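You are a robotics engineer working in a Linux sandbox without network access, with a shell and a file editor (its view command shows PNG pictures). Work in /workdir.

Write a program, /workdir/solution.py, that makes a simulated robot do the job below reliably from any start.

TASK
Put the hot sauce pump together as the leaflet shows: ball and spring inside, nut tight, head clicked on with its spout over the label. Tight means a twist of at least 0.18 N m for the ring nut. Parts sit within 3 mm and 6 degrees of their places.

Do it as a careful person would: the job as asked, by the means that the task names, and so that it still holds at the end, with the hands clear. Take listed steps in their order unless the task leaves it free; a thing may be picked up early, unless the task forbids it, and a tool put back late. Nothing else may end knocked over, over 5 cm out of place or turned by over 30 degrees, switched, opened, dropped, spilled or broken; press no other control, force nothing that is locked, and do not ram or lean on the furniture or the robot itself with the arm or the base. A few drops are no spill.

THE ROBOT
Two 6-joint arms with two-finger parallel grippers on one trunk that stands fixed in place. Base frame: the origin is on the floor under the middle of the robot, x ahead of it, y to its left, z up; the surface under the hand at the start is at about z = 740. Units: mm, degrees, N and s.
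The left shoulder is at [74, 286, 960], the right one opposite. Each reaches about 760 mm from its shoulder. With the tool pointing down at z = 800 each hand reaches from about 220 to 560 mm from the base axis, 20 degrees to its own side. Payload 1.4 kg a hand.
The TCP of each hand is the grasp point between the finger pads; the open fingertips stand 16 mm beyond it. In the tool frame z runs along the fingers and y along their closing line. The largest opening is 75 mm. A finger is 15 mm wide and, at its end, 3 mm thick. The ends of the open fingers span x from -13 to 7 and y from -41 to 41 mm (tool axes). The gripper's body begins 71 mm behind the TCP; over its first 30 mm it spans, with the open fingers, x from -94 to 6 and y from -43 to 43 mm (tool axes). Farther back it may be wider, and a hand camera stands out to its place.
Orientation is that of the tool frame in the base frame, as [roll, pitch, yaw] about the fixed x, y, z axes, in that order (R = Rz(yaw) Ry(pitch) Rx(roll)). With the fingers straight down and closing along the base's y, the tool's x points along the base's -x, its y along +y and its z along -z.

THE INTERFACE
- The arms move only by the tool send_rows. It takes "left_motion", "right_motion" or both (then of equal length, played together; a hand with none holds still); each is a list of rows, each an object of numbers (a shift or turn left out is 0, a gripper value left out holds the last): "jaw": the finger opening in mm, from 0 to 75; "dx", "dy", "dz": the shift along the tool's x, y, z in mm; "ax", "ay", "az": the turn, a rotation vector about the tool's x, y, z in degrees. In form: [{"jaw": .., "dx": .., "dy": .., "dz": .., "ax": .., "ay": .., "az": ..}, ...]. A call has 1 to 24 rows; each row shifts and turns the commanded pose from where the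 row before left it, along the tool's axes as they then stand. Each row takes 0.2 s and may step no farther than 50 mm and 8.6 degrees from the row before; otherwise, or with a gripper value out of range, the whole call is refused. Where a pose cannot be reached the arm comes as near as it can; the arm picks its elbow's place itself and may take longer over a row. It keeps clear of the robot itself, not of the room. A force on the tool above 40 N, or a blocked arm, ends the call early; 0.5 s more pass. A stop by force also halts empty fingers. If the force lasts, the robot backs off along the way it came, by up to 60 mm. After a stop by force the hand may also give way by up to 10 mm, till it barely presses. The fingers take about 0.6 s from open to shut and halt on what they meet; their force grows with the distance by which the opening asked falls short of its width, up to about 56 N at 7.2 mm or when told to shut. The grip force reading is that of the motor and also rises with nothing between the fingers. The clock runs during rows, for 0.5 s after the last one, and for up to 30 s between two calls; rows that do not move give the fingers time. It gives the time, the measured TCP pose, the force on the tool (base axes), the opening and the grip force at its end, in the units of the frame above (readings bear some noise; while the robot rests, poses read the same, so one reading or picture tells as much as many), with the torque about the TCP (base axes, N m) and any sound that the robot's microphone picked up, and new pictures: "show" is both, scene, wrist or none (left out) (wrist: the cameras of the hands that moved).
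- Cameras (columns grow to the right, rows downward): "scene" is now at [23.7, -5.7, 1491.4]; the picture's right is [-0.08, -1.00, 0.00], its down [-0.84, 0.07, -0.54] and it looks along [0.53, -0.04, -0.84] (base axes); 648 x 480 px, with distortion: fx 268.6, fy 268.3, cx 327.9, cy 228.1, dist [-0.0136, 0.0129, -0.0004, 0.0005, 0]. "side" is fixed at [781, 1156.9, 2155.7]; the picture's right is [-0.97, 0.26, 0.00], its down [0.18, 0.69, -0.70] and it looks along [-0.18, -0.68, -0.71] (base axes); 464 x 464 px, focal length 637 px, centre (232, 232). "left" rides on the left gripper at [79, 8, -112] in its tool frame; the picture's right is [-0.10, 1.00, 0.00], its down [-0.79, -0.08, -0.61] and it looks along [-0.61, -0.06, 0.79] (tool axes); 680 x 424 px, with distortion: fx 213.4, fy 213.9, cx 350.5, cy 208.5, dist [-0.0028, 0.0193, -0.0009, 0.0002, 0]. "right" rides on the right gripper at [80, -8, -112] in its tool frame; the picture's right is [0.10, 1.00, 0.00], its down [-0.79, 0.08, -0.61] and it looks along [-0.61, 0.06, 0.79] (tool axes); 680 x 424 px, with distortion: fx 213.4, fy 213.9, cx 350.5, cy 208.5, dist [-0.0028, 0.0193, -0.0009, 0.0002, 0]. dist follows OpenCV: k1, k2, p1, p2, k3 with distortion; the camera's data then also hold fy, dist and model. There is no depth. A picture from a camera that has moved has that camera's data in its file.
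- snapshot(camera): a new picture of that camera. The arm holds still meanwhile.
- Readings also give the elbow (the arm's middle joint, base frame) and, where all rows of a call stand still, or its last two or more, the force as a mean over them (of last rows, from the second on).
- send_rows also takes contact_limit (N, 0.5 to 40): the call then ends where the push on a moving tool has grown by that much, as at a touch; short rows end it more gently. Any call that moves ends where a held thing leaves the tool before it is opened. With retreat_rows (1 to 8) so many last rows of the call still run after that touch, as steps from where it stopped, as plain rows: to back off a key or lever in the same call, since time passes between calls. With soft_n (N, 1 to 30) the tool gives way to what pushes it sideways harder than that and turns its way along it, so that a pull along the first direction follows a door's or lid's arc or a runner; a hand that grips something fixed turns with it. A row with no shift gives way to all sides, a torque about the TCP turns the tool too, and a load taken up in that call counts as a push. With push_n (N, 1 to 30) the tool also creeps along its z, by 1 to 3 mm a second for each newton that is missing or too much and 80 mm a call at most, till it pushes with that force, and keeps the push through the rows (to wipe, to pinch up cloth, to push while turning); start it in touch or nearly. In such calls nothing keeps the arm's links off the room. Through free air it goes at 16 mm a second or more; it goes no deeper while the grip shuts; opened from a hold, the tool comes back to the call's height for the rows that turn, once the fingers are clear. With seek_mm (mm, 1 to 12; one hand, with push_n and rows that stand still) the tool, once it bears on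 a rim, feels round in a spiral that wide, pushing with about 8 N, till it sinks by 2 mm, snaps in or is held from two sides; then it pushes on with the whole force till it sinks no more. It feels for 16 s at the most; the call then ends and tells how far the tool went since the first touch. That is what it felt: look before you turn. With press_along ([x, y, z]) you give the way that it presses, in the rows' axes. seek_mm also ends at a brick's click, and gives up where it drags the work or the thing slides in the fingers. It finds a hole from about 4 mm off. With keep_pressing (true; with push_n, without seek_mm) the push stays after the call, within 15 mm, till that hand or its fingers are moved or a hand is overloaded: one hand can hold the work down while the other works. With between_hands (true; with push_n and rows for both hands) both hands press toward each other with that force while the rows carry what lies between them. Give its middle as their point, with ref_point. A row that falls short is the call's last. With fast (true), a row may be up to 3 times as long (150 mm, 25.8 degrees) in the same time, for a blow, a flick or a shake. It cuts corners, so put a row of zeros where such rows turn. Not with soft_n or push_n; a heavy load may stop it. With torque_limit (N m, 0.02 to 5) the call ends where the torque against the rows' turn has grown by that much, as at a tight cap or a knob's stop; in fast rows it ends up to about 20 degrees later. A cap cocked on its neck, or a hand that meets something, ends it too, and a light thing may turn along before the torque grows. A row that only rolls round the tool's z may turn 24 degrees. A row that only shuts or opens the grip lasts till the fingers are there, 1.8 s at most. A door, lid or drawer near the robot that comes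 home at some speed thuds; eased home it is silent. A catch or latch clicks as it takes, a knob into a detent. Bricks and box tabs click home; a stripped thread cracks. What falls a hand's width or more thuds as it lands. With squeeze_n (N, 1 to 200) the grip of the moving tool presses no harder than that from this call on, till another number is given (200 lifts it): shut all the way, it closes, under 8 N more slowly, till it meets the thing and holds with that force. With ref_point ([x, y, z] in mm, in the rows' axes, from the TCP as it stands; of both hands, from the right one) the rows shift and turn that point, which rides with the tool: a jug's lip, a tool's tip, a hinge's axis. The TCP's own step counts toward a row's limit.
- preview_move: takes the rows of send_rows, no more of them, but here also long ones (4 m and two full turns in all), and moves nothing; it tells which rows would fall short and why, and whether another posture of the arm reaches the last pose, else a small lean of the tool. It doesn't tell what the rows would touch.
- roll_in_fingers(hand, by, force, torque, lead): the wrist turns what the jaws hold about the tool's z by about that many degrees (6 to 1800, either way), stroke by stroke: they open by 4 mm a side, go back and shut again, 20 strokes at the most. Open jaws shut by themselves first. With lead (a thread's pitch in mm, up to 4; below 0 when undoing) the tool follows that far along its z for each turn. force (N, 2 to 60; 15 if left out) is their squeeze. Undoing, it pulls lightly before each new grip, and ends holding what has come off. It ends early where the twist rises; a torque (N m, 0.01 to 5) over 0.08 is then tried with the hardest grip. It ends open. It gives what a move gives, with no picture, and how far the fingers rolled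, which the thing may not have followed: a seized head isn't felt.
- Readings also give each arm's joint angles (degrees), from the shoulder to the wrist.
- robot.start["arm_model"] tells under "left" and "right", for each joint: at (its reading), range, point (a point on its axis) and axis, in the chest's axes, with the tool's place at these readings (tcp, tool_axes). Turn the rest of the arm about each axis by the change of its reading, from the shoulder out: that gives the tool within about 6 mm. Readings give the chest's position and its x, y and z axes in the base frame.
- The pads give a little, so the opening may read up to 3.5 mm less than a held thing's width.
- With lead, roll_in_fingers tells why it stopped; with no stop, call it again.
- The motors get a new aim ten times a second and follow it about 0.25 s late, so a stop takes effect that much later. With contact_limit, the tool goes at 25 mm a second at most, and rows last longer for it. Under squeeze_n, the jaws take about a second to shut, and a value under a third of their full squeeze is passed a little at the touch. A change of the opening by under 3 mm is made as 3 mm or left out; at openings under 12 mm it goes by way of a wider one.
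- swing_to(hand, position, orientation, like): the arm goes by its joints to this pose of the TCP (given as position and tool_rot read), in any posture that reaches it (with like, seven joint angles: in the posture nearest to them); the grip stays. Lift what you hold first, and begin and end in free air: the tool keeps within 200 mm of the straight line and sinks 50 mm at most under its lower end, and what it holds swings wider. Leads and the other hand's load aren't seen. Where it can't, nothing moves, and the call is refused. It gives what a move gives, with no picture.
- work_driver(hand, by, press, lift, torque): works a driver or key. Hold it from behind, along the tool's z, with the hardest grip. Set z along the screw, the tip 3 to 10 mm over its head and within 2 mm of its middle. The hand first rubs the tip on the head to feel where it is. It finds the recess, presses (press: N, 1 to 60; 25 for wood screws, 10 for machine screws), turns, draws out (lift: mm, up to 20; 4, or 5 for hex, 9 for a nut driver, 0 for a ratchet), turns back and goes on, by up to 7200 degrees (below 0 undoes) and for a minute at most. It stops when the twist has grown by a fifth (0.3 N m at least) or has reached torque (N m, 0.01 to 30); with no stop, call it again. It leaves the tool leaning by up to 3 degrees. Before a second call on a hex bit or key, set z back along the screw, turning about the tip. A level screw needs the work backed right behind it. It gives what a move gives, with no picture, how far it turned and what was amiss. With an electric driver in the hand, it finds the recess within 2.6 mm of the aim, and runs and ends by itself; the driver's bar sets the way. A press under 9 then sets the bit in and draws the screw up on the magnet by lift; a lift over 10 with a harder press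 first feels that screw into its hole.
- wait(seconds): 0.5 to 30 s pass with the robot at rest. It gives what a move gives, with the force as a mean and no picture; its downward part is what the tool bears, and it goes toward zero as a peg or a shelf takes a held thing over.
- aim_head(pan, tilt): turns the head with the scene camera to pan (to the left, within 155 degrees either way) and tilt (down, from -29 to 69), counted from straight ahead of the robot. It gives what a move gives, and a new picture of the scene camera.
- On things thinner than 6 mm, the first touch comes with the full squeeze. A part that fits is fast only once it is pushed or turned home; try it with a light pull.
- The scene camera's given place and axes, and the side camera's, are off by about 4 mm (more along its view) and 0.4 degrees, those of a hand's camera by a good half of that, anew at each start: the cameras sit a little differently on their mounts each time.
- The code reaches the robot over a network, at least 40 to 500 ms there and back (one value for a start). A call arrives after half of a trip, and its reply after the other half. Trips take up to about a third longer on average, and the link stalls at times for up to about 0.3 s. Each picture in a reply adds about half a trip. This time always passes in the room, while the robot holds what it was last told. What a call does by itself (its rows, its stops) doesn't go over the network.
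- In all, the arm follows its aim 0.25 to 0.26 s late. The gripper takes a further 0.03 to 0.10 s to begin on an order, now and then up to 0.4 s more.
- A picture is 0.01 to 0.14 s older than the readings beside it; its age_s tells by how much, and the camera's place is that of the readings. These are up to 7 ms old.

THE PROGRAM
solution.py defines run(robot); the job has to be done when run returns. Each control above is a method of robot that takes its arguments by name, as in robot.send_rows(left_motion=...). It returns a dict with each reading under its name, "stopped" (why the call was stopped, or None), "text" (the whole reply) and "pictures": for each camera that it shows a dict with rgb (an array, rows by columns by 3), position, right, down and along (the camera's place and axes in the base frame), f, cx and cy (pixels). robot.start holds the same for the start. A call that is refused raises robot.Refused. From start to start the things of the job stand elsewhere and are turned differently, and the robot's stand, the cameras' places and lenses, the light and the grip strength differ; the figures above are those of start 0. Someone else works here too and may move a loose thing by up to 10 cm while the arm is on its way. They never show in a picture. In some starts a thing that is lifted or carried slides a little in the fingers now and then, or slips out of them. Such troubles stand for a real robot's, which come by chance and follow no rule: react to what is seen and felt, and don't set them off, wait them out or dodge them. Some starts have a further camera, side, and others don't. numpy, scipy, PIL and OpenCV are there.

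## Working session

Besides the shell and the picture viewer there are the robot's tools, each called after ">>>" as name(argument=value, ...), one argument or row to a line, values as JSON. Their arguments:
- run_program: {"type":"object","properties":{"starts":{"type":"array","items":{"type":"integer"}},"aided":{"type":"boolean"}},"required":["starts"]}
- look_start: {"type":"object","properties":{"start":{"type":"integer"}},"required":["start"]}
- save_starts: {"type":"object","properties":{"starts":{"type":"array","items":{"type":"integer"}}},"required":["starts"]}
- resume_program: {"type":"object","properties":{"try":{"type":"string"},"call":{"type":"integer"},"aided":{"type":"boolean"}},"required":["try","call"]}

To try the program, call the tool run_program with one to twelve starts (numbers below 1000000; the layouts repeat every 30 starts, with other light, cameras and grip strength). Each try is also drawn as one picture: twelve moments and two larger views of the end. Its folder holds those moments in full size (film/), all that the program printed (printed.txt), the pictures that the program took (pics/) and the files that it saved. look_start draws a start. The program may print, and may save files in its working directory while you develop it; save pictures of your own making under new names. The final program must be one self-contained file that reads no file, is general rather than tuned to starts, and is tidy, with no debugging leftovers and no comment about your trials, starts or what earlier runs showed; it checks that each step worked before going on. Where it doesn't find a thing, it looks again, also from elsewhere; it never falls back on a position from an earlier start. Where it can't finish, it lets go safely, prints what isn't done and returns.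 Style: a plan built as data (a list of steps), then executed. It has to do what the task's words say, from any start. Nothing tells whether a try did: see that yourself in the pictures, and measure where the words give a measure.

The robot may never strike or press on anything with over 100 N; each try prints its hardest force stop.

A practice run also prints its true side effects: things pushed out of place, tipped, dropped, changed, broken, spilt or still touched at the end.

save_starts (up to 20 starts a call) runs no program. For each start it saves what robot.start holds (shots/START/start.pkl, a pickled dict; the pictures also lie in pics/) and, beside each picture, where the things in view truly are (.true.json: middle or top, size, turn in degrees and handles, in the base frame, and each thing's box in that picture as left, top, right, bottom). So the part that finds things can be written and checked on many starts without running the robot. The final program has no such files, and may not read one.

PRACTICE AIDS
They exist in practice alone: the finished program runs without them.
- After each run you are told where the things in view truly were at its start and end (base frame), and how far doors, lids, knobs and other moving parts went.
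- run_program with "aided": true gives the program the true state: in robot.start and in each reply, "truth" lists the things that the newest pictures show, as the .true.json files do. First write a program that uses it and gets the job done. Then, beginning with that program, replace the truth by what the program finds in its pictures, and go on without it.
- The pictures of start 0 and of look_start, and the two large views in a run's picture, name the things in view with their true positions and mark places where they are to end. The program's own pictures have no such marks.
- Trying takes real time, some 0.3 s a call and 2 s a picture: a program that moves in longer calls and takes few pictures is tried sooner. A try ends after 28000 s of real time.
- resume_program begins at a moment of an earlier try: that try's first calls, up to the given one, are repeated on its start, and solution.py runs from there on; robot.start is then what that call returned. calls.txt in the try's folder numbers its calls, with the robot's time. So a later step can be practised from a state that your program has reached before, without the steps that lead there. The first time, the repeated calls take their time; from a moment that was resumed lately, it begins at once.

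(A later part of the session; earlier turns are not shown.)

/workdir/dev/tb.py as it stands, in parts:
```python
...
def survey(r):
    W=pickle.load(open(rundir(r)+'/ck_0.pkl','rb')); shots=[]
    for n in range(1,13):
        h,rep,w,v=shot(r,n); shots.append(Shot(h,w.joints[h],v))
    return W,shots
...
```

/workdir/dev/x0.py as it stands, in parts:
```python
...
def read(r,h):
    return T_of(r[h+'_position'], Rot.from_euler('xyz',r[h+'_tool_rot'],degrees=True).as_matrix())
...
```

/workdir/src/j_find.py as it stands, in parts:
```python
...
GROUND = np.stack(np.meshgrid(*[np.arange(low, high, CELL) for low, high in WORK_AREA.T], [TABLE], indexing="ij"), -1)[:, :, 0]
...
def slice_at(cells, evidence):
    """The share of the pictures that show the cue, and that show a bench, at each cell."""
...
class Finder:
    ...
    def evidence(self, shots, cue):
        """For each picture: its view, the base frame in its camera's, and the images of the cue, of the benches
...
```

```bash
cd /workdir && sed -n 178,225p src/h_plan.py; cat src/l_handling.py
```

```text
        kind = KINDS[name]
        return kind.shape, self.world.pose(name) if pose is None else pose, math.hypot(kind.radius, kind.height)

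    def obstacles(self, without=None):
        standing = [name for name in self.world.standing() if name != without]
        return [(PLATFORM, np.eye(4), math.inf), *self.shunned.values(), *map(self.obstacle, standing)]

    def clearance(self, hand, postures, spheres, obstacles, other_posture=PARKED, floor=TABLE):
        """The least distance from the arm and its spheres to the table, the obstacles and the other arm."""
        centres, radii = arm_spheres(hand, postures, spheres)
        room = centres[..., 2] - floor
        for shape, pose, reach in obstacles:
            near = np.linalg.norm(centres - pose[:3, 3], axis=-1) < reach + radii + 40
            if near.any():
                room[near] = np.minimum(room[near], shape.distance(carry(inverse(pose), centres[near])))
        for centre, radius in zip(*arm_spheres(other_hand(hand), other_posture, np.array([(-20, 0, -90, 125.0)]))):
            room = np.minimum(room, np.linalg.norm(centres - centre, axis=-1) - radius)
        return (room - radii).min(-1)

    def costs(self, hand, tools, rise, opening, obstacles, allowed=True):
        """The cost of each tool pose, which must also work when raised and when drawn back."""
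        cost = np.full(tools.shape[:-2], np.inf)
        able = allowed & (tools[..., 2, 2] < 0.2)
        variants = [tools[able], frames(tools[able][:, :3, 3] + rise * Z, tools[able][:, :3, :3])]
        variants += [tools[able] @ frame(-back * Z) for back in (HOVER / 2, HOVER)]
        postures = posture_for(hand, np.stack(variants, -3))
        room = room_in_joints(postures).min(-1)
        able[able] = roomy = room > self.margins.joints
        if roomy.any():
            postures, spheres = postures[roomy], hand_spheres(opening)
            spheres[spheres[:, 2] > 5, 3] -= 4
            above = self.clearance(hand, postures[:, 0], spheres, [])
            clear = np.minimum(self.clearance(hand, postures, spheres, obstacles, floor=-math.inf), 16)
            wrist = np.abs(postures[:, 0] - JOINT_ZERO)
            fair = 60 / np.minimum(room[roomy], 20) + wrist[:, 4] / 12 + wrist[:, 5] / 40 + 20 / np.clip(above, 1, 16)
            fair += 40 / np.maximum(clear.min(-1) + 0.2 * clear.mean(-1), 1) + 5 * np.maximum(2 - clear.min(-1), 0)
            cost[able] = np.where((clear.min(-1) > self.margins.room) & (above > self.margins.table), fair, np.inf)
        for tried_hand, tried in self.failed:
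            cost += 5 * (tried_hand == hand) * (np.linalg.norm((tools - tried) * (1, 1, 1, 0.012), axis=(-2, -1)) < 0.5)
        return cost

    def takings(self, name, pose, steepest=180.0, anywhere=False):
        """For each hand and pinch that can take a thing from a pose, or from a like pose anywhere:
        these, the grips and their costs."""
        obstacles, found = self.obstacles(name) + [self.obstacle(name, pose)], []
        for hand, pinch in itertools.product(HANDS, self.pinches_for(name, pose)):
            grips = grips_for(pinch)
            lean = lean_of(pose @ grips)
# --------------------------------------------------------------------------- taking, carrying and putting down

IN_HAND = (0.8, 0.25, 0.8, 0.6, 1.5, 1.0)
PUT_DOWN = (3.0, 3.0, 0.15, 0.1, 0.1, 3.0)
DRAGGED = (15.0, 15.0, 0.15, 0.1, 0.1, 6.0)
PICK_TOLERANCE = (1.8, 2.5, 1.6)
JAR_FRICTION = 6.0
LOW_VIEW = 33.0         # with the tool leaning more than this, its camera sees things nearly edge on


def first_in_reach(hand, poses):
    return next((pose for pose in poses if room_in_joints(posture_for(hand, pose)) > 0), poses[-1])


def raised(hand, pose):
    return first_in_reach(hand, [moved(pose, rise * Z) for rise in (80, 65, 50, 30, 0)])


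class Handler(Scout):
    def __init__(self, robot):
        super().__init__(robot)
        self.pinch = dict.fromkeys(HANDS)

    def expect(self, hand, name):
        """Make sure that the latest picture, or one from close by, shows a thing where it should be."""
        start = self.rig.target(hand)
        others = [start @ frame((12, 0, -10)), raised(hand, start @ frame((0, 10, -15)))]
        while self.eyes.scores.get(name, 0) <= GOOD_FIT:
            if not others:
                self.give_lost(name)
            self.settle(hand, others.pop(0), fade=6)

    def give_lost(self, name):
        if self.world.nodes[name].parent is None:
            self.lose(name)
        raise Trouble(f"the {name} is not where it was")

    def holds(self, hand):
        pinch = self.pinch[hand]
        return pinch is not None and max(pinch.width - 5, 0.4 * pinch.width) < self.rig.width(hand) < pinch.width + 3.5

    def close_on(self, name, move):
        """Bring the open fingers round a thing, watching it, and shut them."""
        hand, rig, world = move.hand, self.rig, self.world

        def tool(back=0.0):
            return world.pose(name) @ move.grip @ frame(-back * Z)

        self.planner.failed.append((hand, tool()))
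        rig.set_jaw(hand, wide_opening(move.pinch))
        self.go_to(hand, raised(hand, tool(HOVER)) if lean_of(tool()) > LOW_VIEW else tool(HOVER))
        self.expect(hand, name)
        for back in (HOVER, HOVER / 2):
            if norm(gap(rig.target(hand), tool(back))[:3]) > 15:
                if self.settle(hand, tool(back), fade=10).get(name, 1) < GLIMPSE:
                    self.expect(hand, name)
                    self.settle(hand, tool(back), fade=10)
        for attempt in range(6):
            scores = self.settle(hand, tool(), shake=0.9)
            miss = carry(inverse(world.pose(hand)), tool()[:3, 3])
            self.note("pick miss", miss)
            if scores.get(name, 1) < GLIMPSE:
                self.give_lost(name)
            off = (np.abs(miss) / PICK_TOLERANCE).max() / (1 + 0.15 * attempt + (name == JAR))
            if off < 1:
                break
        if off > 2:
            raise Trouble(f"the fingers do not get round the {name}")
        self.pinch[hand] = move.pinch
        rig.set_jaw(hand, 0, squeeze_n=move.pinch.squeeze)
        rig.hold(hand, 2)
        self.note("grip", rig.width(hand), rig.reply[hand + "_grip_force"])
        if not self.holds(hand):
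            self.doubt(name)
            raise Trouble(f"the fingers did not close on the {name}")
        self.planner.failed.clear()

    def pick(self, name, move):
        hand, rig, world = move.hand, self.rig, self.world
        self.close_on(name, move)
        pose, tool = world.pose(name), world.pose(hand)
        off_middle = carry(inverse(tool) @ pose, move.pinch.point())[1]
        world.put(name, moved(pose, -off_middle * tool[:3, 1]), IN_HAND, hand)
        self.lift(hand, name)

    def lift(self, hand, name):
        """Raise the held thing straight up, until it is clear of all that it was in or on."""
        world, foot = self.world, self.world.pose(name)[:3, 3]
        tops = [world.pose(other)[2, 3] + KINDS[other].height for other in world.standing()
                if norm(flat(world.pose(other)[:3, 3] - foot)) < 20]
        rise = max([LIFT] + [top + 15 - foot[2] for top in tops])
        poses = [moved(self.rig.target(hand), share * rise * Z) for share in np.linspace(1, 0, 11)]
        self.settle(hand, first_in_reach(hand, poses), pace=4, fade=6)
        self.check_hold(hand, name)

    def check_hold(self, hand, name):
        if not self.holds(hand):
            raise Trouble(f"the {name} slipped out of the fingers")

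    def shows_held(self, hand, name):
        """Tell whether the latest picture shows how the held thing sits in the fingers."""
        for slack in (0.0, 1.5):
            strict = self.world.cov.copy()
            self.world.slacken(name, slack)
            self.eyes.track(hand, name, closely=True)
            if self.eyes.scores.get(name, 0) > GOOD_FIT or name == BALL:
                return True
            self.world.cov = strict
        return False

    def inspect(self, hand, name, tool):
        """Look at the held thing from places near a tool pose; tells whether the jar was seen too."""
        rim, held_seen, jar_seen = carry(self.world.pose(JAR), RIM), False, False

        def jar_hidden(pose):
            return 60 * max(0.45 - self.visible(hand, pose, rim).mean(), 0)

        for vantage in self.planner.vantages(hand, name, tool, jar_hidden):
            jar_seen |= self.go_to(hand, vantage).get(self.world.root(JAR), 0) > GOOD_FIT
            self.check_hold(hand, name)
            held_seen = held_seen or self.shows_held(hand, name)
            if held_seen and jar_seen:
                break
        if not held_seen:
            raise Trouble(f"the {name} has slid in the fingers")
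        return jar_seen

    def tool_for(self, hand, name, goal):
        """The tool pose that brings the held thing to the goal."""
        return goal @ inverse(self.world.nodes[name].pose)

    def miss(self, name, goal):
        return gap(self.world.pose(name), goal)

    def withdraw(self, hand, distance=HOVER):
        """Draw the hand back along its fingers, or else straight up, and look."""
        start = self.rig.target(hand)
        ways = [start @ frame(-share * distance * Z) for share in (1, 0.6)] + [moved(start, 0.6 * distance * Z), start]
        self.rig.trim[hand] = np.zeros(6)
        return self.settle(hand, first_in_reach(hand, ways), pace=5, fade=4, shake=0.8)

    def let_go(self, hand, name, pose, spread, parent=None):
        """Open the fingers, draw back, and tell whether the thing is seen at this pose."""
        opening = wide_opening(self.pinch[hand])
        self.rig.set_jaw(hand, min(self.pinch[hand].width + 8, opening))
        self.rig.set_jaw(hand, opening)
        self.pinch[hand] = None
        self.world.put(name, pose, spread, parent)
        return self.withdraw(hand).get(name, 0) > GOOD_FIT

    def set_down(self, hand, name, goal):
        def above(height):
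            return moved(goal, height * Z)

        self.go_to(hand, self.tool_for(hand, name, above(LIFT - 5)))
        self.check_hold(hand, name)
        self.eyes.track(hand, name, closely=True)
        self.settle(hand, self.tool_for(hand, name, above(7)), fade=10)
        depth = 0.5
        for _ in range(2):
            self.rig.ease(hand, self.tool_for(hand, name, above(-depth)), pace=2, shake=0.7, fade=6, show="wrist")
            self.eyes.study(hand)
            self.note("set down", self.miss(name, goal))
            if self.miss(name, goal)[2] < 2:
                break
            depth += self.miss(name, goal)[2]
        if not self.let_go(hand, name, at_rest(name, moved(goal, flat(self.miss(name, goal)))), PUT_DOWN):
            self.expect(hand, name)

    def relay(self, name, hands, **options):
        """Stand a thing at a free place near these hands."""
        move = self.planner.relay(name, hands, **options)
        if not move.hand:
            move = self.planner.daring().relay(name, hands, **options)
        if not move.hand:
            self.doubt(name)
            raise Trouble(f"neither hand can move the {name}")
        self.note("relay", name, move.hand, move.cost, move.goal()[:2, 3], angle_between(move.grip[:3, 2], -Z))
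        self.pick(name, move)
        self.set_down(move.hand, name, move.goal())

    def drag_jar(self, end):
        """Slide the jar toward a place, as far as one grip on its wall takes it."""
        rig, world, move = self.rig, self.world, self.planner.best_drag(end)
        if not move.hand:
            raise Trouble("neither hand can reach the jar")
        hand = move.hand
        self.note("drag", hand, move.cost, move.grip[:3, 3], angle_between(move.grip[:3, 2], -Z), move.goal()[:2, 3])
        self.close_on(JAR, move)
        start, grip = world.pose(hand), inverse(world.pose(hand)) @ world.pose(JAR)
        way = flat(move.goal()[:3, 3] - world.pose(JAR)[:3, 3])
        count, lag = math.ceil(norm(way) / 45), np.zeros(3)
        for step in range(1, count + 2):
            pose = moved(start, min(step / count, 1) * way)
            try:
                rig.ease(hand, pose, pace=5, shake=0.6, fade=2, force=JAR_FRICTION * unit(way) + 0.2 * lag)
            except Trouble:
                rig.anchor(hand)
                break
            behind = gap(pose, world.pose(hand))[:3]
            self.note("dragged", gap(pose, world.pose(hand)), lag, rig.reply[hand + "_wrist_force"])
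            lag = np.clip(lag + behind, (-90, -90, -10), (90, 90, 10))
            if (step == count and norm(behind) < 15) or norm(behind) > 45 or norm(lag) > 80 or not self.holds(hand):
                break
        world.put(JAR, on_table(world.pose(hand) @ grip), DRAGGED)
        rig.goal[hand] = world.posture(hand)
        rig.ease(hand, rig.target(hand), fade=8)
        if not self.let_go(hand, JAR, on_table(world.pose(hand) @ grip), DRAGGED):
            self.expect(hand, JAR)

    def fetch_jar(self):
        """Bring the jar to where an arm can stand over it; parts in its way are stood aside first."""
        for _ in range(12):
            self.locate_all()
            stops, blocking = self.planner.jar_path()
            self.note("jar path", np.array(stops)[:, :2].tolist(), blocking)
            ahead = [stop for stop in stops if norm(stop - self.world.pose(JAR)[:3, 3]) > 20]
            if not ahead:
                return
            if blocking:
                self.relay(blocking[0], HANDS, reserved=self.planner.lane(stops))
            else:
                self.drag_jar(ahead[0])
        raise Trouble("the jar does not come within reach")

    def put_back(self, hand, name):
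        """Try to stand what a hand holds at a free place; tells whether it is out of the hand and known."""
        for _ in range(2):
            if self.world.held_by(hand) and self.holds(hand):
                try:
                    self.rig.anchor(hand)
                    self.lift(hand, name)
                    self.set_down(hand, name, self.planner.resting_place(hand, name))
                    return True
                except Trouble as trouble:
                    print(f"putting the {name} back: {trouble}")
        return False

    def recover(self):
        """After trouble: put down what is still held, and take the hands out of the way."""
        for hand in HANDS:
            self.rig.hold(hand)
            if not self.put_back(hand, self.world.held_by(hand)) and not self.is_parked(hand):
                if self.world.held_by(hand):
                    self.lose(self.world.held_by(hand))
                if self.pinch[hand]:
                    self.rig.set_jaw(hand, max(wide_opening(self.pinch[hand]), self.rig.width(hand) + 8))
                self.pinch[hand] = None
                self.withdraw(hand)
                self.rig.anchor(hand)
```

```bash
cd /workdir && cat src/m_assembly.py src/n_main.py; cat dev/tb.py dev/pall.sh dev/hook.py dev/hook2.py dev/d1.py
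```

```text
# --------------------------------------------------------------------------- putting the pump together

BLOCKED = 5.2           # a part that stays this far above its aim rests on something
JUST_RELEASED = (1.5, 1.5, 3.0, 1.5, 1.5, 3.0)
SEATED = (0.6, 0.6, 0.3, 0.2, 0.2, 4.0)
# Parts whose outline is lost in the barrel: the radius and height of a ring in there that each of them lights up,
# and how bright that ring is then at least, against the barrel's wall.
INSIDE = {BALL: (3.0, 18.0, 0.4), SPRING: (11.5, 29.0, 0.54)}
NUT_TORQUE = 0.25
NUT_GUARD = 0.4
NUT_PITCH = 3.0
NUT_SQUEEZE = 25.0
NUT_PRESS = 8.0
NUT_STROKE = 120.0
NUT_LAST_STROKE = 40.0
NUT_LEVELS = (25.0, 16.0)       # on the thread's start, and home
HEAD_PUSHES = (10, 16, 21, 25, 29, 33, 37, 44, 52, 60)
SPOUT_PLAY = 2.5
HEAD_LEANS = (2.8, 3.3, math.inf, math.inf)     # how far the head may lean at each look


@dataclass
class Fitting:
    """How a part goes to its place. Each level is a height of the part's foot in the frame of its base."""
    part: str
    base: str
    mouth: float            # the level at which it is lined up, just short of entering
    play: float             # how far off the axis it may be there
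    way: tuple              # the levels that it has to get down to
    further: tuple          # levels that it is taken to if it goes freely; it drops the rest of the way
    seat: float
    guide: str = None       # the part on whose axis it is lined up, if that is not its base
    steepest: float = 20.0  # the tool's greatest tilt


class Worker(Handler):
    def __init__(self, robot):
        super().__init__(robot)
        self.released = np.zeros(3)     # how far off its seat's axis the latest part was let go
        self.entered = set()            # the parts that were last let go at their places
        self.clicked = False

    def level(self, base, height, spin=0.0, guide=None):
        """The upright pose at a level, in line with the middle of the guide's top, turned from the jar by the spin."""
        world, guide = self.world, guide or base
        place = flat(carry(world.pose(guide), KINDS[guide].height * Z)) + (world.pose(base)[2, 3] + height) * Z
        return frame(place, on_table(world.pose(JAR))[:3, :3] @ turn(spin * Z))

    def fetch(self, fitting):
        """A move that takes a part to its place; where there is none, the part is first stood within easy reach."""
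        name, last = fitting.part, (fitting.mouth, *fitting.way, *fitting.further)[-1]
        goals = [self.level(fitting.base, last, spin) for spin in np.arange(0, 360, KINDS[name].symmetry or 360)]

        def direct(pose):
            return self.planner.best_move(name, self.planner.takings(name, pose, fitting.steepest), goals, fitting.mouth - last + 20)

        for _ in range(6):
            self.locate_all()
            move = direct(self.world.pose(name))
            if move.hand:
                return move
            hands = [hand for hand in HANDS if reach_to(hand, goals[0][:3, 3]) < 450]
            self.relay(name, hands or HANDS, onward=lambda pose: direct(pose).cost)
        raise Trouble(f"the {name} cannot be brought to the jar")

    def insert(self, fitting, move):
        """Line the held part up and lower it, trying again where it catches."""
        hand, name, root = move.hand, fitting.part, self.world.root(JAR)
        spin = turn_of(self.level(JAR, 0)[:3, :3].T @ move.goal()[:3, :3])[2]

        def goal(height):
            return self.level(fitting.base, height, spin, fitting.guide)

        def bring(height, **options):
            """Ease the part to a level; gives what it misses that by."""
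            self.rig.ease(hand, self.tool_for(hand, name, goal(height)), show="wrist", **options)
            if height >= fitting.mouth:
                self.rig.learn_sag(hand)
            self.eyes.study(hand, name if name in INSIDE else None)
            self.check_hold(hand, name)
            self.note("brought", height, self.miss(name, goal(height)))
            return self.miss(name, goal(height))

        def sinks(height):
            return bring(height, pace=1.5, shake=0.9, fade=6)[2] < BLOCKED

        def feels_in(height):
            self.rig.feel_down(hand)
            self.eyes.look(hand)
            return sinks(height)

        for attempt in range(5):
            jar_seen = self.inspect(hand, name, self.tool_for(hand, name, goal(fitting.mouth + 20)))
            bring(fitting.mouth + 20, pace=10, fade=8)
            if not jar_seen and self.eyes.scores.get(root, 0) < GOOD_FIT:
                self.give_lost(root)
            for tries in range(8):
                miss = bring(fitting.mouth)
                if norm(miss[:2]) < fitting.play * (1 + 0.1 * tries) and abs(miss[2]) < 3:
                    break
            if all(sinks(height) or ((attempt or name == HEAD) and feels_in(height)) for height in fitting.way):
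                all(map(sinks, fitting.further))
                return
            bring(fitting.mouth + 20, pace=3)
        raise Trouble(f"the {name} does not go in")

    def press_home(self, hand, fitting):
        """Press the held head down, harder and harder, until it clicks on."""
        rig, name, seat = self.rig, fitting.part, self.level(fitting.base, fitting.seat)
        tool = self.tool_for(hand, name, seat)
        for push in HEAD_PUSHES:
            try:
                rig.ease(hand, tool, shake=0.3, fade=4, force=-push * Z)
            except Trouble:
                rig.anchor(hand)
            self.note("pressed", push, rig.reply[hand + "_wrist_force"], rig.sounds)
            self.check_hold(hand, name)
            if "snap" in rig.sounds or "click" in rig.sounds:
                break
        else:
            self.settle(hand, moved(tool, 9 * Z), pace=2)
            if self.miss(name, self.level(fitting.base, fitting.seat))[2] > BLOCKED:
                raise Trouble(f"the {name} does not click on")
        self.clicked = True
        self.world.put(name, self.level(fitting.base, fitting.seat), JUST_RELEASED, fitting.base)
        rig.ease(hand, moved(tool, Z), fade=8)

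    def install(self, fitting):
        """Take a part to its place and let go of it there."""
        name, world, move = fitting.part, self.world, self.fetch(fitting)
        self.note("fit", name, move.hand, move.cost, angle_between(move.grip[:3, 2], -Z))
        self.entered.discard(name)
        self.pick(name, move)
        self.rig.sounds = ""
        try:
            self.insert(fitting, move)
            if name == HEAD:
                self.press_home(move.hand, fitting)
        except Trouble:
            off_axis = flat(self.miss(name, self.level(fitting.base, 0))) if fitting.base in world.known() else 99 * X
            if self.holds(move.hand) or norm(off_axis) > 12:
                raise
            print(f"The {name} slipped out over its place.")
        seat = self.level(fitting.base, fitting.seat)
        self.released = np.clip(flat(self.miss(name, seat)), -0.8, 0.8)
        self.entered.add(name)
        self.eyes.ignored |= {name} & set(INSIDE)
        self.let_go(move.hand, name, moved(seat, self.released), JUST_RELEASED, fitting.base)

    def shows_inside(self, name):
        """Look straight down the barrel; tells whether a part shows in it."""
        world, top, options = self.world, self.level(BARREL, 104)[:3, 3], []
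        for hand in HANDS:
            axes = pointing(HEADINGS[:, None], (-10, -20)).reshape(-1, 3, 3)
            tools = frames(top + 140 * Z - axes @ world.nodes[camera_of(hand)].pose[:3, 3], axes)
            costs = self.planner.costs(hand, tools, 0, OPEN, self.planner.obstacles())
            options.append((costs.min() + 5 * self.is_parked(hand), hand, tools[costs.argmin()]))
        cost, hand, tool = min(options, key=lambda option: option[0])
        if not np.isfinite(cost):
            return False
        self.go_to(hand, tool)
        view, barrel = self.eyes.view, world.seen_from(BARREL, camera_of(hand))[0]
        radius, height, least = INSIDE[name]
        ring, wall = (sampled(view.colour, view.pixels(carry(barrel, r * spokes(24) + z * Z))).mean()
                      for r, z in ((radius, height), (14.2, 70)))
        self.note("inside", name, ring / wall, wall)
        return ring > least * wall

    def shows_outside(self, name):
        """Tell whether the latest picture, or one of a few others, shows a part about where it should be."""
        top = carry(self.world.pose(name), (KINDS[name].height + 6) * Z)
        if self.eyes.scores.get(name, 0) < GLIMPSE:
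            for stop in self.best_outlooks(top[None], 2):
                self.tour([stop])
                if self.eyes.scores.get(name, 0) > GLIMPSE:
                    break
        return self.eyes.scores.get(name, 0) > GLIMPSE

    def confirm(self, fitting):
        """Make sure that a part is seen on its seat."""
        name, world = fitting.part, self.world
        seen = self.shows_inside(name) if name in INSIDE else self.shows_outside(name)
        miss = self.miss(name, self.level(fitting.base, fitting.seat))
        amiss = norm(miss[:3]) > 6 or norm(miss[3:5]) > (2.5 if name == LID else 7)
        self.note("confirm", name, seen, self.eyes.scores.get(name), miss)
        self.eyes.ignored.discard(name)
        if not seen:
            self.lose(name)
            raise Trouble(f"the {name} does not show at its place")
        if (amiss and self.eyes.scores.get(name, 0) > 0.48) or (name == HEAD and not self.clicked):
            world.put(name, world.pose(name), JUST_RELEASED)
            raise Trouble(f"the {name} does not sit right")

    def fit(self, fitting):
        """Put a part in its place; one that was let go there and is nowhere else is in, even if it does not show.
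        Once the lid is on, the jar and the parts are tracked by it."""
        name, world = fitting.part, self.world
        self.locate(world.root(JAR))
        if name not in self.entered or name in (LID, HEAD) or self.search(name):
            if world.nodes[name].parent != fitting.base:
                self.install(fitting)
            if name != HEAD or not self.clicked:
                self.confirm(fitting)
        if name == LID:
            jar = on_table(world.pose(LID))
            world.put(LID, moved(jar, fitting.seat * Z), ON_TABLE)
            world.put(JAR, jar, np.full(6, 0.01), LID)
        else:
            world.put(name, moved(self.level(fitting.base, fitting.seat), self.released), SEATED, fitting.base)
        self.eyes.ignored |= {JAR, name} - {LID, BARREL, HEAD}

    def stroke_nut(self, hand, degrees):
        """Turn the nut once, bearing down so that the lid stays in the jar; tells whether its twist stopped the hand."""
        rig, start, bound = self.rig, self.rig.target(hand), False
        steady = dict(pace=24, shake=0, fade=2)
        rig.set_jaw(hand, 0, squeeze_n=NUT_SQUEEZE)
        rig.ease(hand, start, force=-NUT_PRESS * Z, **steady)
        end = start @ frame(degrees * NUT_PITCH / 360 * Z, turn(degrees * Z))
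        try:
            rig.ease(hand, end, force=-NUT_PRESS * Z, torque_limit=NUT_GUARD, **steady)
        except Trouble:
            bound = True
        turned = turn_of(inverse(start) @ self.world.pose(hand))[2]
        rig.ease(hand, rig.target(hand), **steady)
        self.release_nut(hand, turned)
        return bound

    def twist_nut(self, hand):
        """Try the full twist on the nut; tells whether it was reached."""
        reply = self.rig.take(self.rig.robot.roll_in_fingers(
            hand=hand, by=NUT_LAST_STROKE, force=NUT_SQUEEZE, torque=NUT_TORQUE, lead=NUT_PITCH))
        self.rig.lose_aim(hand)
        self.release_nut(hand, reply["fingers rolled"])
        return "twist" in (reply["stopped"] or "")

    def release_nut(self, hand, turned):
        pose = self.world.nodes[NUT].pose
        pose[2, 3] = np.clip(pose[2, 3] - turned * NUT_PITCH / 360, NUT_LEVELS[1], NUT_LEVELS[0])
        self.note("turned", turned, pose[2, 3], self.rig.sounds)
        self.rig.set_jaw(hand, OPEN)
        self.rig.anchor(hand)

    def tighten(self):
        """Screw the nut down until its twist stops the fingers twice running; if it binds early, back it off."""
        rig, world, stops = self.rig, self.world, 0
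        self.locate(LID)
        hand = min(HANDS, key=lambda hand: reach_to(hand, world.pose(NUT)[:3, 3]))
        heading = bearing(world.pose(NUT)[:3, 3] - SHOULDER[hand])

        def tool(stroke, above=0.0):
            return frame(carry(world.pose(NUT), (KINDS[NUT].height + above) * Z), pointing(heading + stroke / 2, 0))

        def centre(stroke):
            for _ in range(3):
                self.settle(hand, tool(stroke), pace=24)
                if self.eyes.scores.get(LID, 0) < GOOD_FIT:
                    self.withdraw(hand)
                    self.expect(hand, LID)
                elif norm(gap(world.pose(hand), tool(stroke))[:3]) < 2:
                    break

        def degrees_to(level):
            return (world.nodes[NUT].pose[2, 3] - level) * 360 / NUT_PITCH

        rig.set_jaw(hand, OPEN)
        self.go_to(hand, tool(0, HOVER))
        self.expect(hand, LID)
        self.settle(hand, tool(0))
        for _ in range(25):
            stroke = min(degrees_to(NUT_LEVELS[1]) - NUT_LAST_STROKE / 2, NUT_STROKE)
            last = stops or stroke < 15
            centre(NUT_LAST_STROKE if last else stroke)
            stops = stops + 1 if (self.twist_nut(hand) if last else self.stroke_nut(hand, stroke)) else 0
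            if stops == 2:
                break
        cocked = stops == 2 and degrees_to(NUT_LEVELS[1]) > 400
        for _ in range(cocked * (1 - math.floor(degrees_to(NUT_LEVELS[0]) / NUT_STROKE))):
            centre(-NUT_STROKE)
            self.stroke_nut(hand, -NUT_STROKE)
        centre(0)
        self.withdraw(hand)
        if cocked or stops < 2:
            raise Trouble("the nut binds early" if cocked else "the nut does not tighten")

    def aim_spout(self):
        """Look at the head from above, and set it straight while it leans or its spout is not over the label."""
        rig, world = self.rig, self.world
        for lean in HEAD_LEANS:
            self.locate(LID)
            move = self.planner.best_move(HEAD, self.planner.takings(HEAD, world.pose(HEAD), 20), [self.level(HEAD, 0)], 0)
            if not move.hand:
                raise Trouble("neither hand can reach the head")
            world.loosen(HEAD, JUST_RELEASED)
            self.go_to(move.hand, world.pose(HEAD) @ move.grip @ frame(-HOVER * Z))
            self.expect(move.hand, HEAD)
            height = world.nodes[HEAD].pose[2, 3]
            miss = self.miss(HEAD, self.level(LID, height))
            self.note("spout", miss, height)
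            if abs(miss[5]) < SPOUT_PLAY and norm(miss[3:5]) < lean:
                return
            self.close_on(HEAD, move)
            rig.ease(move.hand, self.level(LID, height) @ inverse(world.pose(HEAD)) @ world.pose(move.hand))
            self.let_go(move.hand, HEAD, self.level(LID, height), SEATED, LID)
        raise Trouble("the spout does not stay over the label")

    def clear_hands(self):
        for hand in HANDS:
            self.park(hand)

    def give_up(self):
        self.recover()
        self.clear_hands()


# --------------------------------------------------------------------------- the job

ATTEMPTS = 10


@dataclass
class Step:
    what: str
    skill: callable
    fitting: Fitting = None


PLAN = [
    Step("find the parts", Worker.survey),
    Step("bring the jar within reach", Worker.fetch_jar),
    Step("put the lid on the jar", Worker.fit,
         Fitting(LID, JAR, mouth=118, play=1.0, way=(106,), further=(), seat=105)),
    Step("put the barrel into the lid", Worker.fit,
         Fitting(BARREL, LID, mouth=35, play=1.2, way=(22, 9, -3, -16), further=(-35, -55), seat=-71)),
    Step("drop the ball into the barrel", Worker.fit,
         Fitting(BALL, BARREL, mouth=108, play=2.0, way=(), further=(), seat=11, steepest=30)),
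    Step("put the spring into the barrel", Worker.fit,
         Fitting(SPRING, BARREL, mouth=109, play=1.0, way=(96,), further=(87,), seat=31)),
    Step("put the plunger into the barrel", Worker.fit,
         Fitting(PLUNGER, BARREL, mouth=109, play=0.7, way=(96, 84), further=(72,), seat=71)),
    Step("set the ring nut on the neck", Worker.fit,
         Fitting(NUT, LID, mouth=86, play=0.7, way=(70, 55, 38, 23), further=(), seat=25, guide=PLUNGER)),
    Step("tighten the ring nut", Worker.tighten),
    Step("put the portion collar over the rod", Worker.fit,
         Fitting(COLLAR, LID, mouth=86, play=0.8, way=(73, 56, 43), further=(37,), seat=37)),
    Step("click the head on", Worker.fit,
         Fitting(HEAD, LID, mouth=86, play=0.6, way=(73,), further=(), seat=66, steepest=10)),
    Step("turn the spout over the label", Worker.aim_spout),
    Step("take the hands away", Worker.clear_hands),
]


def carry_out(worker, step):
    """Try a step until it works, recovering in between; tells whether it did."""
    for attempt in range(ATTEMPTS):
        try:
            if attempt:
                worker.recover()
            step.skill(worker, *[step.fitting] if step.fitting else [])
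            return True
        except Exception as trouble:
            print(f"{step.what}: {trouble}")
    return False


def run(robot):
    worker = Worker(robot)
    for index, step in enumerate(PLAN):
        if not carry_out(worker, step):
            print("Not done: " + "; ".join(step.what for step in PLAN[index:]) + ".")
            carry_out(worker, Step("let go and take the hands away", Worker.give_up))
            return
    print("The pump is together.")
__name__='x'; exec(open('/workdir/dev/base.py').read())
def survey(r):
    W=pickle.load(open(rundir(r)+'/ck_0.pkl','rb')); shots=[]
    for n in range(1,13):
        h,rep,w,v=shot(r,n); shots.append(Shot(h,w.joints[h],v))
    return W,shots
xs=np.arange(700,0,-5.); ys=np.arange(800,-800,-5.)
G=np.stack(np.meshgrid(xs,ys,[TABLE],indexing='ij'),-1)[:,:,0]
if __name__=='x' and sys.argv[0].endswith('tb.py'):
    ims=[]
    for r in sys.argv[1:]:
        W,shots=survey(r); acc=np.zeros(G.shape); wt=np.zeros(G.shape[:2])+1e-6
        for s in shots:
            cam=W.world.camera_at(s); a=carry(inverse(cam),G); seen=s.view.shows(a)
            seen[seen]=PLATFORM.depth(cam[:3,3],G[seen])<1
            k=seen*nearness(np.linalg.norm(a,axis=-1)); acc+=k[...,None]*sampled(s.view.colour,s.view.pixels(a))/W.finder.table_colour(s); wt+=k
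        im=np.ascontiguousarray(np.clip(140*acc/wt[...,None],0,255).astype(np.uint8)[...,::-1]); cv2.putText(im,r,(3,16),0,.5,(0,255,255),1); ims.append(im)
    while len(ims)%5: ims.append(0*ims[0])
    cv2.imwrite('/workdir/v/a.png',np.vstack([np.hstack(ims[i:i+5]) for i in range(0,len(ims),5)]))
export OMP_NUM_THREADS=1 OPENBLAS_NUM_THREADS=1; timeout 550 python /workdir/dev/pl.py "$@" 2>&1 | sed -E 's/\.0+[0-9]?\b//g; s/  */ /g; s/ right/ R/g; s/ left/ L/g' | grep -v '\] \[\]$' | awk '/== start/{printf "\n"} {printf "%s |",$0}' | sed -E 's/ fit [a-z]+ [LR] [0-9]+ [0-9]+;//g; s/jar path/P/g; s/\.[0-9]+//g' | cut -c1-700

# ======================= development hooks
import sys, os, pickle, time, traceback
np.set_printoptions(precision=2, suppress=True, linewidth=170)
NAME={'steel sauce jar':JAR,'pump lid':LID,'pump barrel':BARREL,'valve ball':BALL,'pump spring':SPRING,'pump plunger':PLUNGER,'ring nut':NUT,'portion collar':COLLAR,'spout head':HEAD,'drying board':BOARD,'pump leaflet':LEAFLET}
def tpose(t):
    T=frame([*t['centre'][:2],t['foot_top_z'][0]],turn(Z*t['yaw']))
    if t['name']=='pump leaflet': return T@frame([0,-96.5,0])
    return T@frame([0,42.5,0]) if t['name']=='spout head' else T
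import types
_m=sys.modules['sol']=types.ModuleType('sol')
for _k,_v in list(globals().items()):
    if isinstance(_v,type) and _v.__module__==__name__: _v.__module__='sol'; setattr(_m,_k,_v)
class Dev: studying=False; n=0; calls=0; truth={}; log=[]; fits={}; worker=None; keep=True
class Proxy:
    def __init__(s,r): s._r=r; s.start=r.start; s.Refused=r.Refused; s.upd(r.start)
    def upd(s,x):
        for t in x.get('truth',[]) or []: Dev.truth[NAME.get(t['name'],t['name'])]=t
    def __getattr__(s,k):
        f=getattr(s._r,k)
        def g(**a):
            Dev.calls+=1; x=f(**a); s.upd(x)
            import re
            m=re.findall(r'(?im)^.*(?:sound|heard|click|thud|crack).*$',x.get('text',''))
            if m: print('   SOUND',m)
            if x.get('stopped'): print('   STOPPED',k,x['stopped'])
            return x
        return g
def tt(*names): return ' | '.join('%s %s z%s yaw%s tilt%s'%(n,[int(c) for c in Dev.truth[n]['centre'][:2]],[int(c) for c in Dev.truth[n]['foot_top_z']],Dev.truth[n]['yaw'],Dev.truth[n]['tilt']) for n in names if n in Dev.truth)
Candidate.__repr__=lambda c:'(%d %d %d m%.2f s%.2f%s)'%(*c.pose[:3,3],c.match,c.score,(' L',' I')[int(c.pose[2,2]<-.7)]*int(is_fallen(c.pose))+(' P%d'%angle_between(c.pose[:3,2],Z))*(c.spread is PROPPED))
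def _note(self,*a): print('  [%d %.0fs]'%(Dev.calls,self.rig.reply['clock']),*a); sys.stdout.flush()
Scout.note=_note
_fit=World.fit
def _f(self,view,hand,name,shape=None):
    f=_fit(self,view,hand,name,shape)
    if name not in Dev.fits or not Dev.studying: Dev.fits[name]=f
    elif f.score>max(Dev.fits[name].score+.07,.5): print('      shifted',name,'%.2f->%.2f'%(Dev.fits[name].score,f.score),gap(f.pose,Dev.fits[name].pose)); Dev.fits[name]=f
    return f
World.fit=_f
_study=Eyes.study
def _s(self,hand,*a,**k):
    Dev.fits={}; Dev.n+=1
    if Dev.keep: pickle.dump((hand,{k:v for k,v in self.rig.reply.items() if k!='pictures'}|{'pictures':{hand:self.rig.reply['pictures'][hand]}},self.world),open('w%03d.pkl'%Dev.n,'wb'))
    Dev.studying=True; r=_study(self,hand,*a,**k); v=self.view; Dev.studying=False
    im=cv2.resize((255*(v.colour[:,:,::-1]/255.)**.75).astype(np.uint8),None,fx=2,fy=2,interpolation=cv2.INTER_CUBIC)
    for n,f in Dev.fits.items():
        if f.edges is None: continue
        for p in f.edges.pixels*2+.5: cv2.circle(im,tuple((p*8).astype(int)),7,(0,255,0) if f.score>GOOD_FIT else (255,0,255),-1,cv2.LINE_AA,3)
    cv2.imwrite('o%03d.jpg'%Dev.n,im[::-1,::-1],[1,88])
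    print('    pic',Dev.n,hand[0],' '.join('%s %.2f'%x for x in self.scores.items())); return r
Eyes.study=_s
def _bare(v):
    v=copy.copy(v); v.__dict__={k:x for k,x in v.__dict__.items() if k in ('focal','centre','lens','free')}; return v
def ckpt(w,tag):
    r=w.rig.robot; w.rig.robot=None; v=w.eyes.view; w.eyes.view=None; ov=w.eyes.open_view; w.eyes.open_view={h:_bare(x) for h,x in ov.items()}
    pickle.dump(w,open('ck_%s.pkl'%tag,'wb')); w.rig.robot=r; w.eyes.view=v; w.eyes.open_view=ov; print('CKPT',tag,'call',Dev.calls); sys.stdout.flush()
def restore(robot,path):
    w=pickle.load(open(path,'rb')); w.rig.robot=robot; w.planner.__dict__.setdefault('failed',[]); w.planner.margins=AMPLE; w.finder.__dict__.setdefault('misses',{n:[] for n in KINDS}); return w
def begin(robot):
    sys.stdout=open('out.txt','w',buffering=1); return Proxy(robot)
def from_truth(w):
    for n,t in Dev.truth.items():
        if n in KINDS and n not in w.world.known(): w.world.put(n,tpose(t),ON_TABLE)
_sag=Rig.learn_sag
def _ls(self,hand):
    0 and print('      sag goal',self.goal[hand].round(0),'short',self.goal[hand]-self.world.joints[hand]-self.world.error[hand][:6],'trim',self.trim[hand]); _sag(self,hand)
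Rig.learn_sag=_ls
def refresh(w):
    w.rig.hold('right',show='both')
    for n in w.world.known():
        if w.world.nodes[n].parent is None and n in Dev.truth and norm(tpose(Dev.truth[n])[:2,3]-w.world.pose(n)[:2,3])>25: print('MOVED',n); w.world.put(n,tpose(Dev.truth[n]),ON_TABLE)


_carry_out=carry_out
def carry_out(worker,step):
    print('=====',step.what); t=time.process_time(); r=_carry_out(worker,step)
    n=step.fitting.part if step.fitting else HEAD if 'spout' in step.what else JAR
    print('  TRUTH',tt(*(KINDS if step in (PLAN[0],PLAN[-1]) else dict.fromkeys([n,JAR,PLUNGER if n in (NUT,COLLAR,HEAD) else n,NUT if 'nut' in step.what else n]))).replace(' | ','\n     | ' if step in (PLAN[0],PLAN[-1]) else ' | '),'cpu %.0f'%(time.process_time()-t))
    if step is PLAN[0]: print('  FOUND',' | '.join('%s %s'%(k,worker.world.pose(k)[:2,3].round()) for k in worker.world.known()))
    if step in PLAN: ckpt(worker,str(PLAN.index(step)))
    return r
for _c,_k,_i in ((Handler,'pick',0),(Handler,'set_down',1),(Handler,'drag_jar',None)):
    def _w(f=getattr(_c,_k),k=_k,i=_i):
        def g(self,*a,**kw):
            try: return f(self,*a,**kw)
            finally: print('   after',k,tt(JAR if i is None else a[i]))
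        return g
    setattr(_c,_k,_w())
_ti=Trouble.__init__
def _tinit(s,*a): _ti(s,*a); print('  !! TROUBLE',*a,'@',' < '.join(f.name for f in traceback.extract_stack()[-2:-8:-1] if f.name not in ('g','_s')))
Trouble.__init__=_tinit
_rec=Handler.recover
def _r2(self):
    e=sys.exc_info(); print('  recover; truth:',tt(*[n for n in KINDS if n not in (LEAFLET,BOARD)])); return _rec(self)
Handler.recover=_r2
def _traced(f):
    def g(*a):
        try: return f(*a)
        except Trouble: raise
        except Exception: print('  !! EXC'); traceback.print_exc(file=sys.stdout); raise
    return g
for _st in PLAN: _st.skill=_traced(_st.skill)
Handler.recover=_traced(Handler.recover)
_run=run
def run(robot):
    robot=begin(robot)
    try: _run(robot)
    except Exception: traceback.print_exc(file=sys.stdout)
```

```bash
cd /workdir && ls runs | tr '\n' ' ' && cat dev/base.py dev/ed.py dev/pl.py && sed -n 160,178p src/h_plan.py
```

```text
002_start1 004_start1 005_start1 006_start1 007_start2 007_start4 008_start4 009_start2 010_start4 011_start4 012_start4 013_start4 014_start4 015_start0 015_start1 015_start2 015_start3 016_start15 017_start10 017_start11 017_start12 017_start13 017_start14 017_start15 017_start4 017_start5 017_start6 017_start7 017_start8 017_start9 018_start4 019_start0 019_start4 020_start0 020_start4 021_start0 022_start0 023_start0 024_start0 025_start0 025_start1 025_start2 025_start4 026_start31 026_start32 026_start33 026_start37 026_start40 026_start42 027_start38 027_start39 027_start41 027_start44 027_start46 027_start48 027_start50 027_start54 027_start55 027_start59 027_start62 027_start67 028_start42 029_start38 029_start44 029_start50 029_start54 029_start69 029_start89 030_start44 031_start77 031_start79 031_start81 031_start82 031_start83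 031_start86 032_start82 033_start77 033_start83 033_start87 033_start88 034_start82 035_start82 036_start83 037_start83 038_start77 039_start77 040_start106 040_start109 040_start110 040_start111 040_start117 040_start118 041_start106 042_start106 043_start112 043_start113 043_start114 043_start115 043_start136 043_start147 import sys,glob,pickle,time,os
sys.path.insert(0,'/workdir/dev')
_ns=globals()
for _f in sorted(glob.glob('/workdir/src/*.py'))+['/workdir/dev/hook.py']: exec(compile(open(_f).read(),_f,'exec'),_ns)
from plot import grid,plot
def rundir(r): return '/workdir/runs/%s_start%s'%tuple(r.split(':'))
def shot(r,n):
    h,rep,w=pickle.load(open('%s/w%03d.pkl'%(rundir(r),n),'rb')); v=View(rep['pictures'][h])
    v.cover([carry(inverse(w.nodes[camera_of(h)].pose),x) for x in gripper_hulls(rep[h+'_width'])]); return h,rep,w,v
def draw(v,fit,size=250,g=.7,text=None,dots=True):
    if fit.edges is None: return np.zeros((size,size,3),np.uint8)
    u=fit.edges.pixels; c=(u.min(0)+u.max(0))/2; h=(u.max(0)-u.min(0)).max()/2+8; k=size/2/h
    M=np.array([[-k,0,size/2+k*c[0]],[0,-k,size/2+k*c[1]]]); im=cv2.warpAffine((255*(v.colour[:,:,::-1]/255.)**g).astype(np.uint8),M,(size,size),flags=cv2.INTER_CUBIC)
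    for p in u@M[:,:2].T+M[:,2] if dots else []: cv2.circle(im,tuple((p*8).astype(int)),7,(0,255,0),-1,cv2.LINE_AA,3)
    cv2.putText(im,text or '%.2f'%fit.score,(3,14),0,.5,(0,255,255)); return im
def survey_of(s):
    f=sorted(glob.glob('/workdir/runs/*_start%d/survey.pkl'%s))[0]; log,fr,tr=pickle.load(open(f,'rb')); return log,tr
import os; os.chdir('/workdir')
def sub(path,a,b):
    import glob
    path=glob.glob('src/%s*'%path)[0] if len(path)==1 else path
    s=open(path).read(); assert s.count(a)==1,(path,s.count(a),a); open(path,'w').write(s.replace(a,b))
def cut(path,a,b,new):
    import glob
    path=glob.glob('src/%s*'%path)[0] if len(path)==1 else path
    s=open(path).read(); i=s.index(a); j=s.index(b,i) if b else len(s); open(path,'w').write(s[:i]+new+s[j:])
exec(open('/workdir/dev/base.py').read())
import json,re
def layout(s):
    tr={}
    for f in glob.glob('/workdir/shots/%d/pics/*.true.json'%s):
        for t in json.load(open(f))['things']:
            if t['name'] in NAME: tr[NAME[t['name']]]=t
    return tr
class FakeRobot:
    Refused=Exception
    def __init__(s,st): s.start=st
def tp(t,n):
    if not t['tilt'] or n in (BALL,LEAFLET): return tpose(t)
    k=KINDS[n]; return frame([*t['centre'][:2],740],turn(Z*t['yaw']))@stance_pose(n,k.stances[1])
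class Dry(Worker):
    def note(s,*a):
        if a[0] in ('relay','fit','jar path'): print('   ',*[np.round(x,0) if isinstance(x,(float,np.ndarray)) else x for x in a])
    def locate(s,n): pass
    def locate_all(s): pass
    def pick(s,n,m): pass
    def set_down(s,h,n,g): s.world.put(n,at_rest(n,g),ON_TABLE)
    def drag_jar(s,end):
        m=s.planner.best_drag(end)
        if not m.hand: raise Trouble('no drag')
        print('    drag',m.hand,round(m.cost),m.grip[:2,3].round(),round(angle_between(m.grip[:3,2],-Z)),m.goal()[:2,3].round()); s.world.put(JAR,m.goal(),ON_TABLE)
    def fit(s,f):
        if f.part not in s.world.known(): return
        m=s.fetch(f); print('    fit',f.part,m.hand,round(m.cost),round(angle_between(m.grip[:3,2],-Z)),end=';')
        s.world.put(f.part,s.level(f.base,f.seat),SEATED,f.base)
for s in map(int,sys.argv[1:] if sys.argv[0].endswith('pl.py') else []):
    w=Dry(FakeRobot(pickle.load(open('/workdir/shots/%d/start.pkl'%s,'rb')))); t0=time.time()
    for n,t in layout(s).items(): w.world.put(n,tp(t,n),ON_TABLE)
    print('== start',s,w.world.pose(JAR)[:2,3])
    try:
        w.fetch_jar()
        for st in PLAN:
            if st.fitting: w.fit(st.fitting)
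    except Trouble as e: print('TROUBLE',e)
    print(' time %.0f'%(time.time()-t0))
        self.world, self.margins = world, AMPLE
        self.shunned = {}       # the space in which each lost bulky thing may now stand
        self.failed = []        # the hands and tool poses of the grips that were tried in vain since the last good one

    def daring(self):
        """A planner like this one for things that are hard to get at: it takes them high up, with tight margins."""
        planner = copy.copy(self)
        planner.margins = TIGHT
        return planner

    def pinches_for(self, name, pose):
        kind, pinches = KINDS[name], stance_of(name, pose).pinches
        if self.margins is TIGHT and kind.height > 15 and not is_fallen(pose):
            pinches = [replace(kind.pinch, height=0.6 * kind.pinch.height + 0.4 * kind.height, depth=5)]
        return [replace(pinch, gape=self.margins.gape) for pinch in pinches]

    def obstacle(self, name, pose=None):
        """A thing's shape, pose and outer radius."""
        kind = KINDS[name]
```

```bash
cd /workdir && cat > dev/te.py <<'E'
exec(open('/workdir/dev/tb.py').read())
ims=[]
for r in sys.argv[1:]:
    try: W,shots=survey(r)
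    except Exception as e: print(r,'skip',e); continue
    F=W.finder
    off=slice_at(GROUND,F.evidence(shots,'dark')).max(-1)
    gx,gy=GROUND[:,0,0],GROUND[0,:,1]
    px=np.median(off[:,np.abs(gy)<400],1); py=np.median(off[(gx>300)&(gx<560)],0)
    fr=gx[(gx<450)&(px>.5)].max(initial=190); ri=gy[(gy<-250)&(py>.5)].max(initial=-660); le=gy[(gy>250)&(py>.5)].min(initial=560)
    print(r,int(r.split(':')[1])%30,fr,ri,le,' px',px[:40:3].round(1))
    im=cv2.cvtColor((255*off[::-1,::-1]).clip(0,255).astype(np.uint8),cv2.COLOR_GRAY2BGR)
    P=lambda x,y:(int((560-y)/3),int((860-x)/3))
    cv2.rectangle(im,P(fr,ri),P(850,le),(0,0,255),1); cv2.putText(im,r,(3,16),0,.5,(0,255,255),1); ims.append(im)
while len(ims)%4: ims.append(0*ims[0])
cv2.imwrite('/workdir/v/a.png',np.vstack([np.hstack(ims[i:i+4]) for i in range(0,len(ims),4)]))
E
export OMP_NUM_THREADS=1; timeout 560 python dev/te.py 043:115 043:112 043:113 043:114 043:136 043:147 029:89 027:67 027:55 026:37 040:106 040:109 040:110 040:111 040:117 040:118 031:79 031:81 031:86 029:69
```

```text
043:115 25 262.0 -486.0 560.0  px [0.7 0.7 0.7 0.7 0.6 0.7 0.7 0.7 0.6 0.  0.  0.  0.  0. ]
043:112 22 190.0 -660.0 480.0  px [0. 0. 0. 0. 0. 0. 0. 0. 0. 0. 0. 0. 0. 0.]
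043:113 23 190.0 -585.0 560.0  px [0. 0. 0. 0. 0. 0. 0. 0. 0. 0. 0. 0. 0. 0.]
043:114 24 190.0 -660.0 510.0  px [0. 0. 0. 0. 0. 0. 0. 0. 0. 0. 0. 0. 0. 0.]
043:136 16 190.0 -660.0 513.0  px [0. 0. 0. 0. 0. 0. 0. 0. 0. 0. 0. 0. 0. 0.]
043:147 27 190.0 -660.0 510.0  px [0. 0. 0. 0. 0. 0. 0. 0. 0. 0. 0. 0. 0. 0.]
029:89 29 208.0 -534.0 560.0  px [0.7 0.8 0.7 0.  0.  0.  0.  0.  0.  0.  0.  0.  0.  0. ]
027:67 7 208.0 -660.0 504.0  px [0.6 0.6 0.5 0.  0.  0.  0.  0.  0.  0.  0.  0.  0.  0. ]
027:55 skip [Errno 2] No such file or directory: '/workdir/runs/027_start55/ck_0.pkl'
026:37 7 211.0 -660.0 504.0  px [0.7 0.7 0.7 0.  0.  0.  0.  0.  0.  0.  0.  0.  0.  0. ]
040:106 16 190.0 -660.0 516.0  px [0. 0. 0. 0. 0. 0. 0. 0. 0. 0. 0. 0. 0. 0.]
040:109 19 190.0 -660.0 510.0  px [0. 0. 0. 0. 0. 0. 0. 0. 0. 0. 0. 0. 0. 0.]
040:110 20 190.0 -540.0 560.0  px [0. 0. 0. 0. 0. 0. 0. 0. 0. 0. 0. 0. 0. 0.]
040:111 21 190.0 -549.0 560.0  px [0. 0. 0. 0. 0. 0. 0. 0. 0. 0. 0. 0. 0. 0.]
040:117 27 190.0 -660.0 510.0  px [0. 0. 0. 0. 0. 0. 0. 0. 0. 0. 0. 0. 0. 0.]
040:118 28 190.0 -660.0 468.0  px [0. 0. 0. 0. 0. 0. 0. 0. 0. 0. 0. 0. 0. 0.]
031:79 19 190.0 -660.0 510.0  px [0. 0. 0. 0. 0. 0. 0. 0. 0. 0. 0. 0. 0. 0.]
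031:81 21 190.0 -549.0 560.0  px [0. 0. 0. 0. 0. 0. 0. 0. 0. 0. 0. 0. 0. 0.]
031:86 26 190.0 -642.0 560.0  px [0. 0. 0. 0. 0. 0. 0. 0. 0. 0. 0. 0. 0. 0.]
029:69 9 190.0 -660.0 447.0  px [0. 0. 0. 0. 0. 0. 0. 0. 0. 0. 0. 0. 0. 0.]
```

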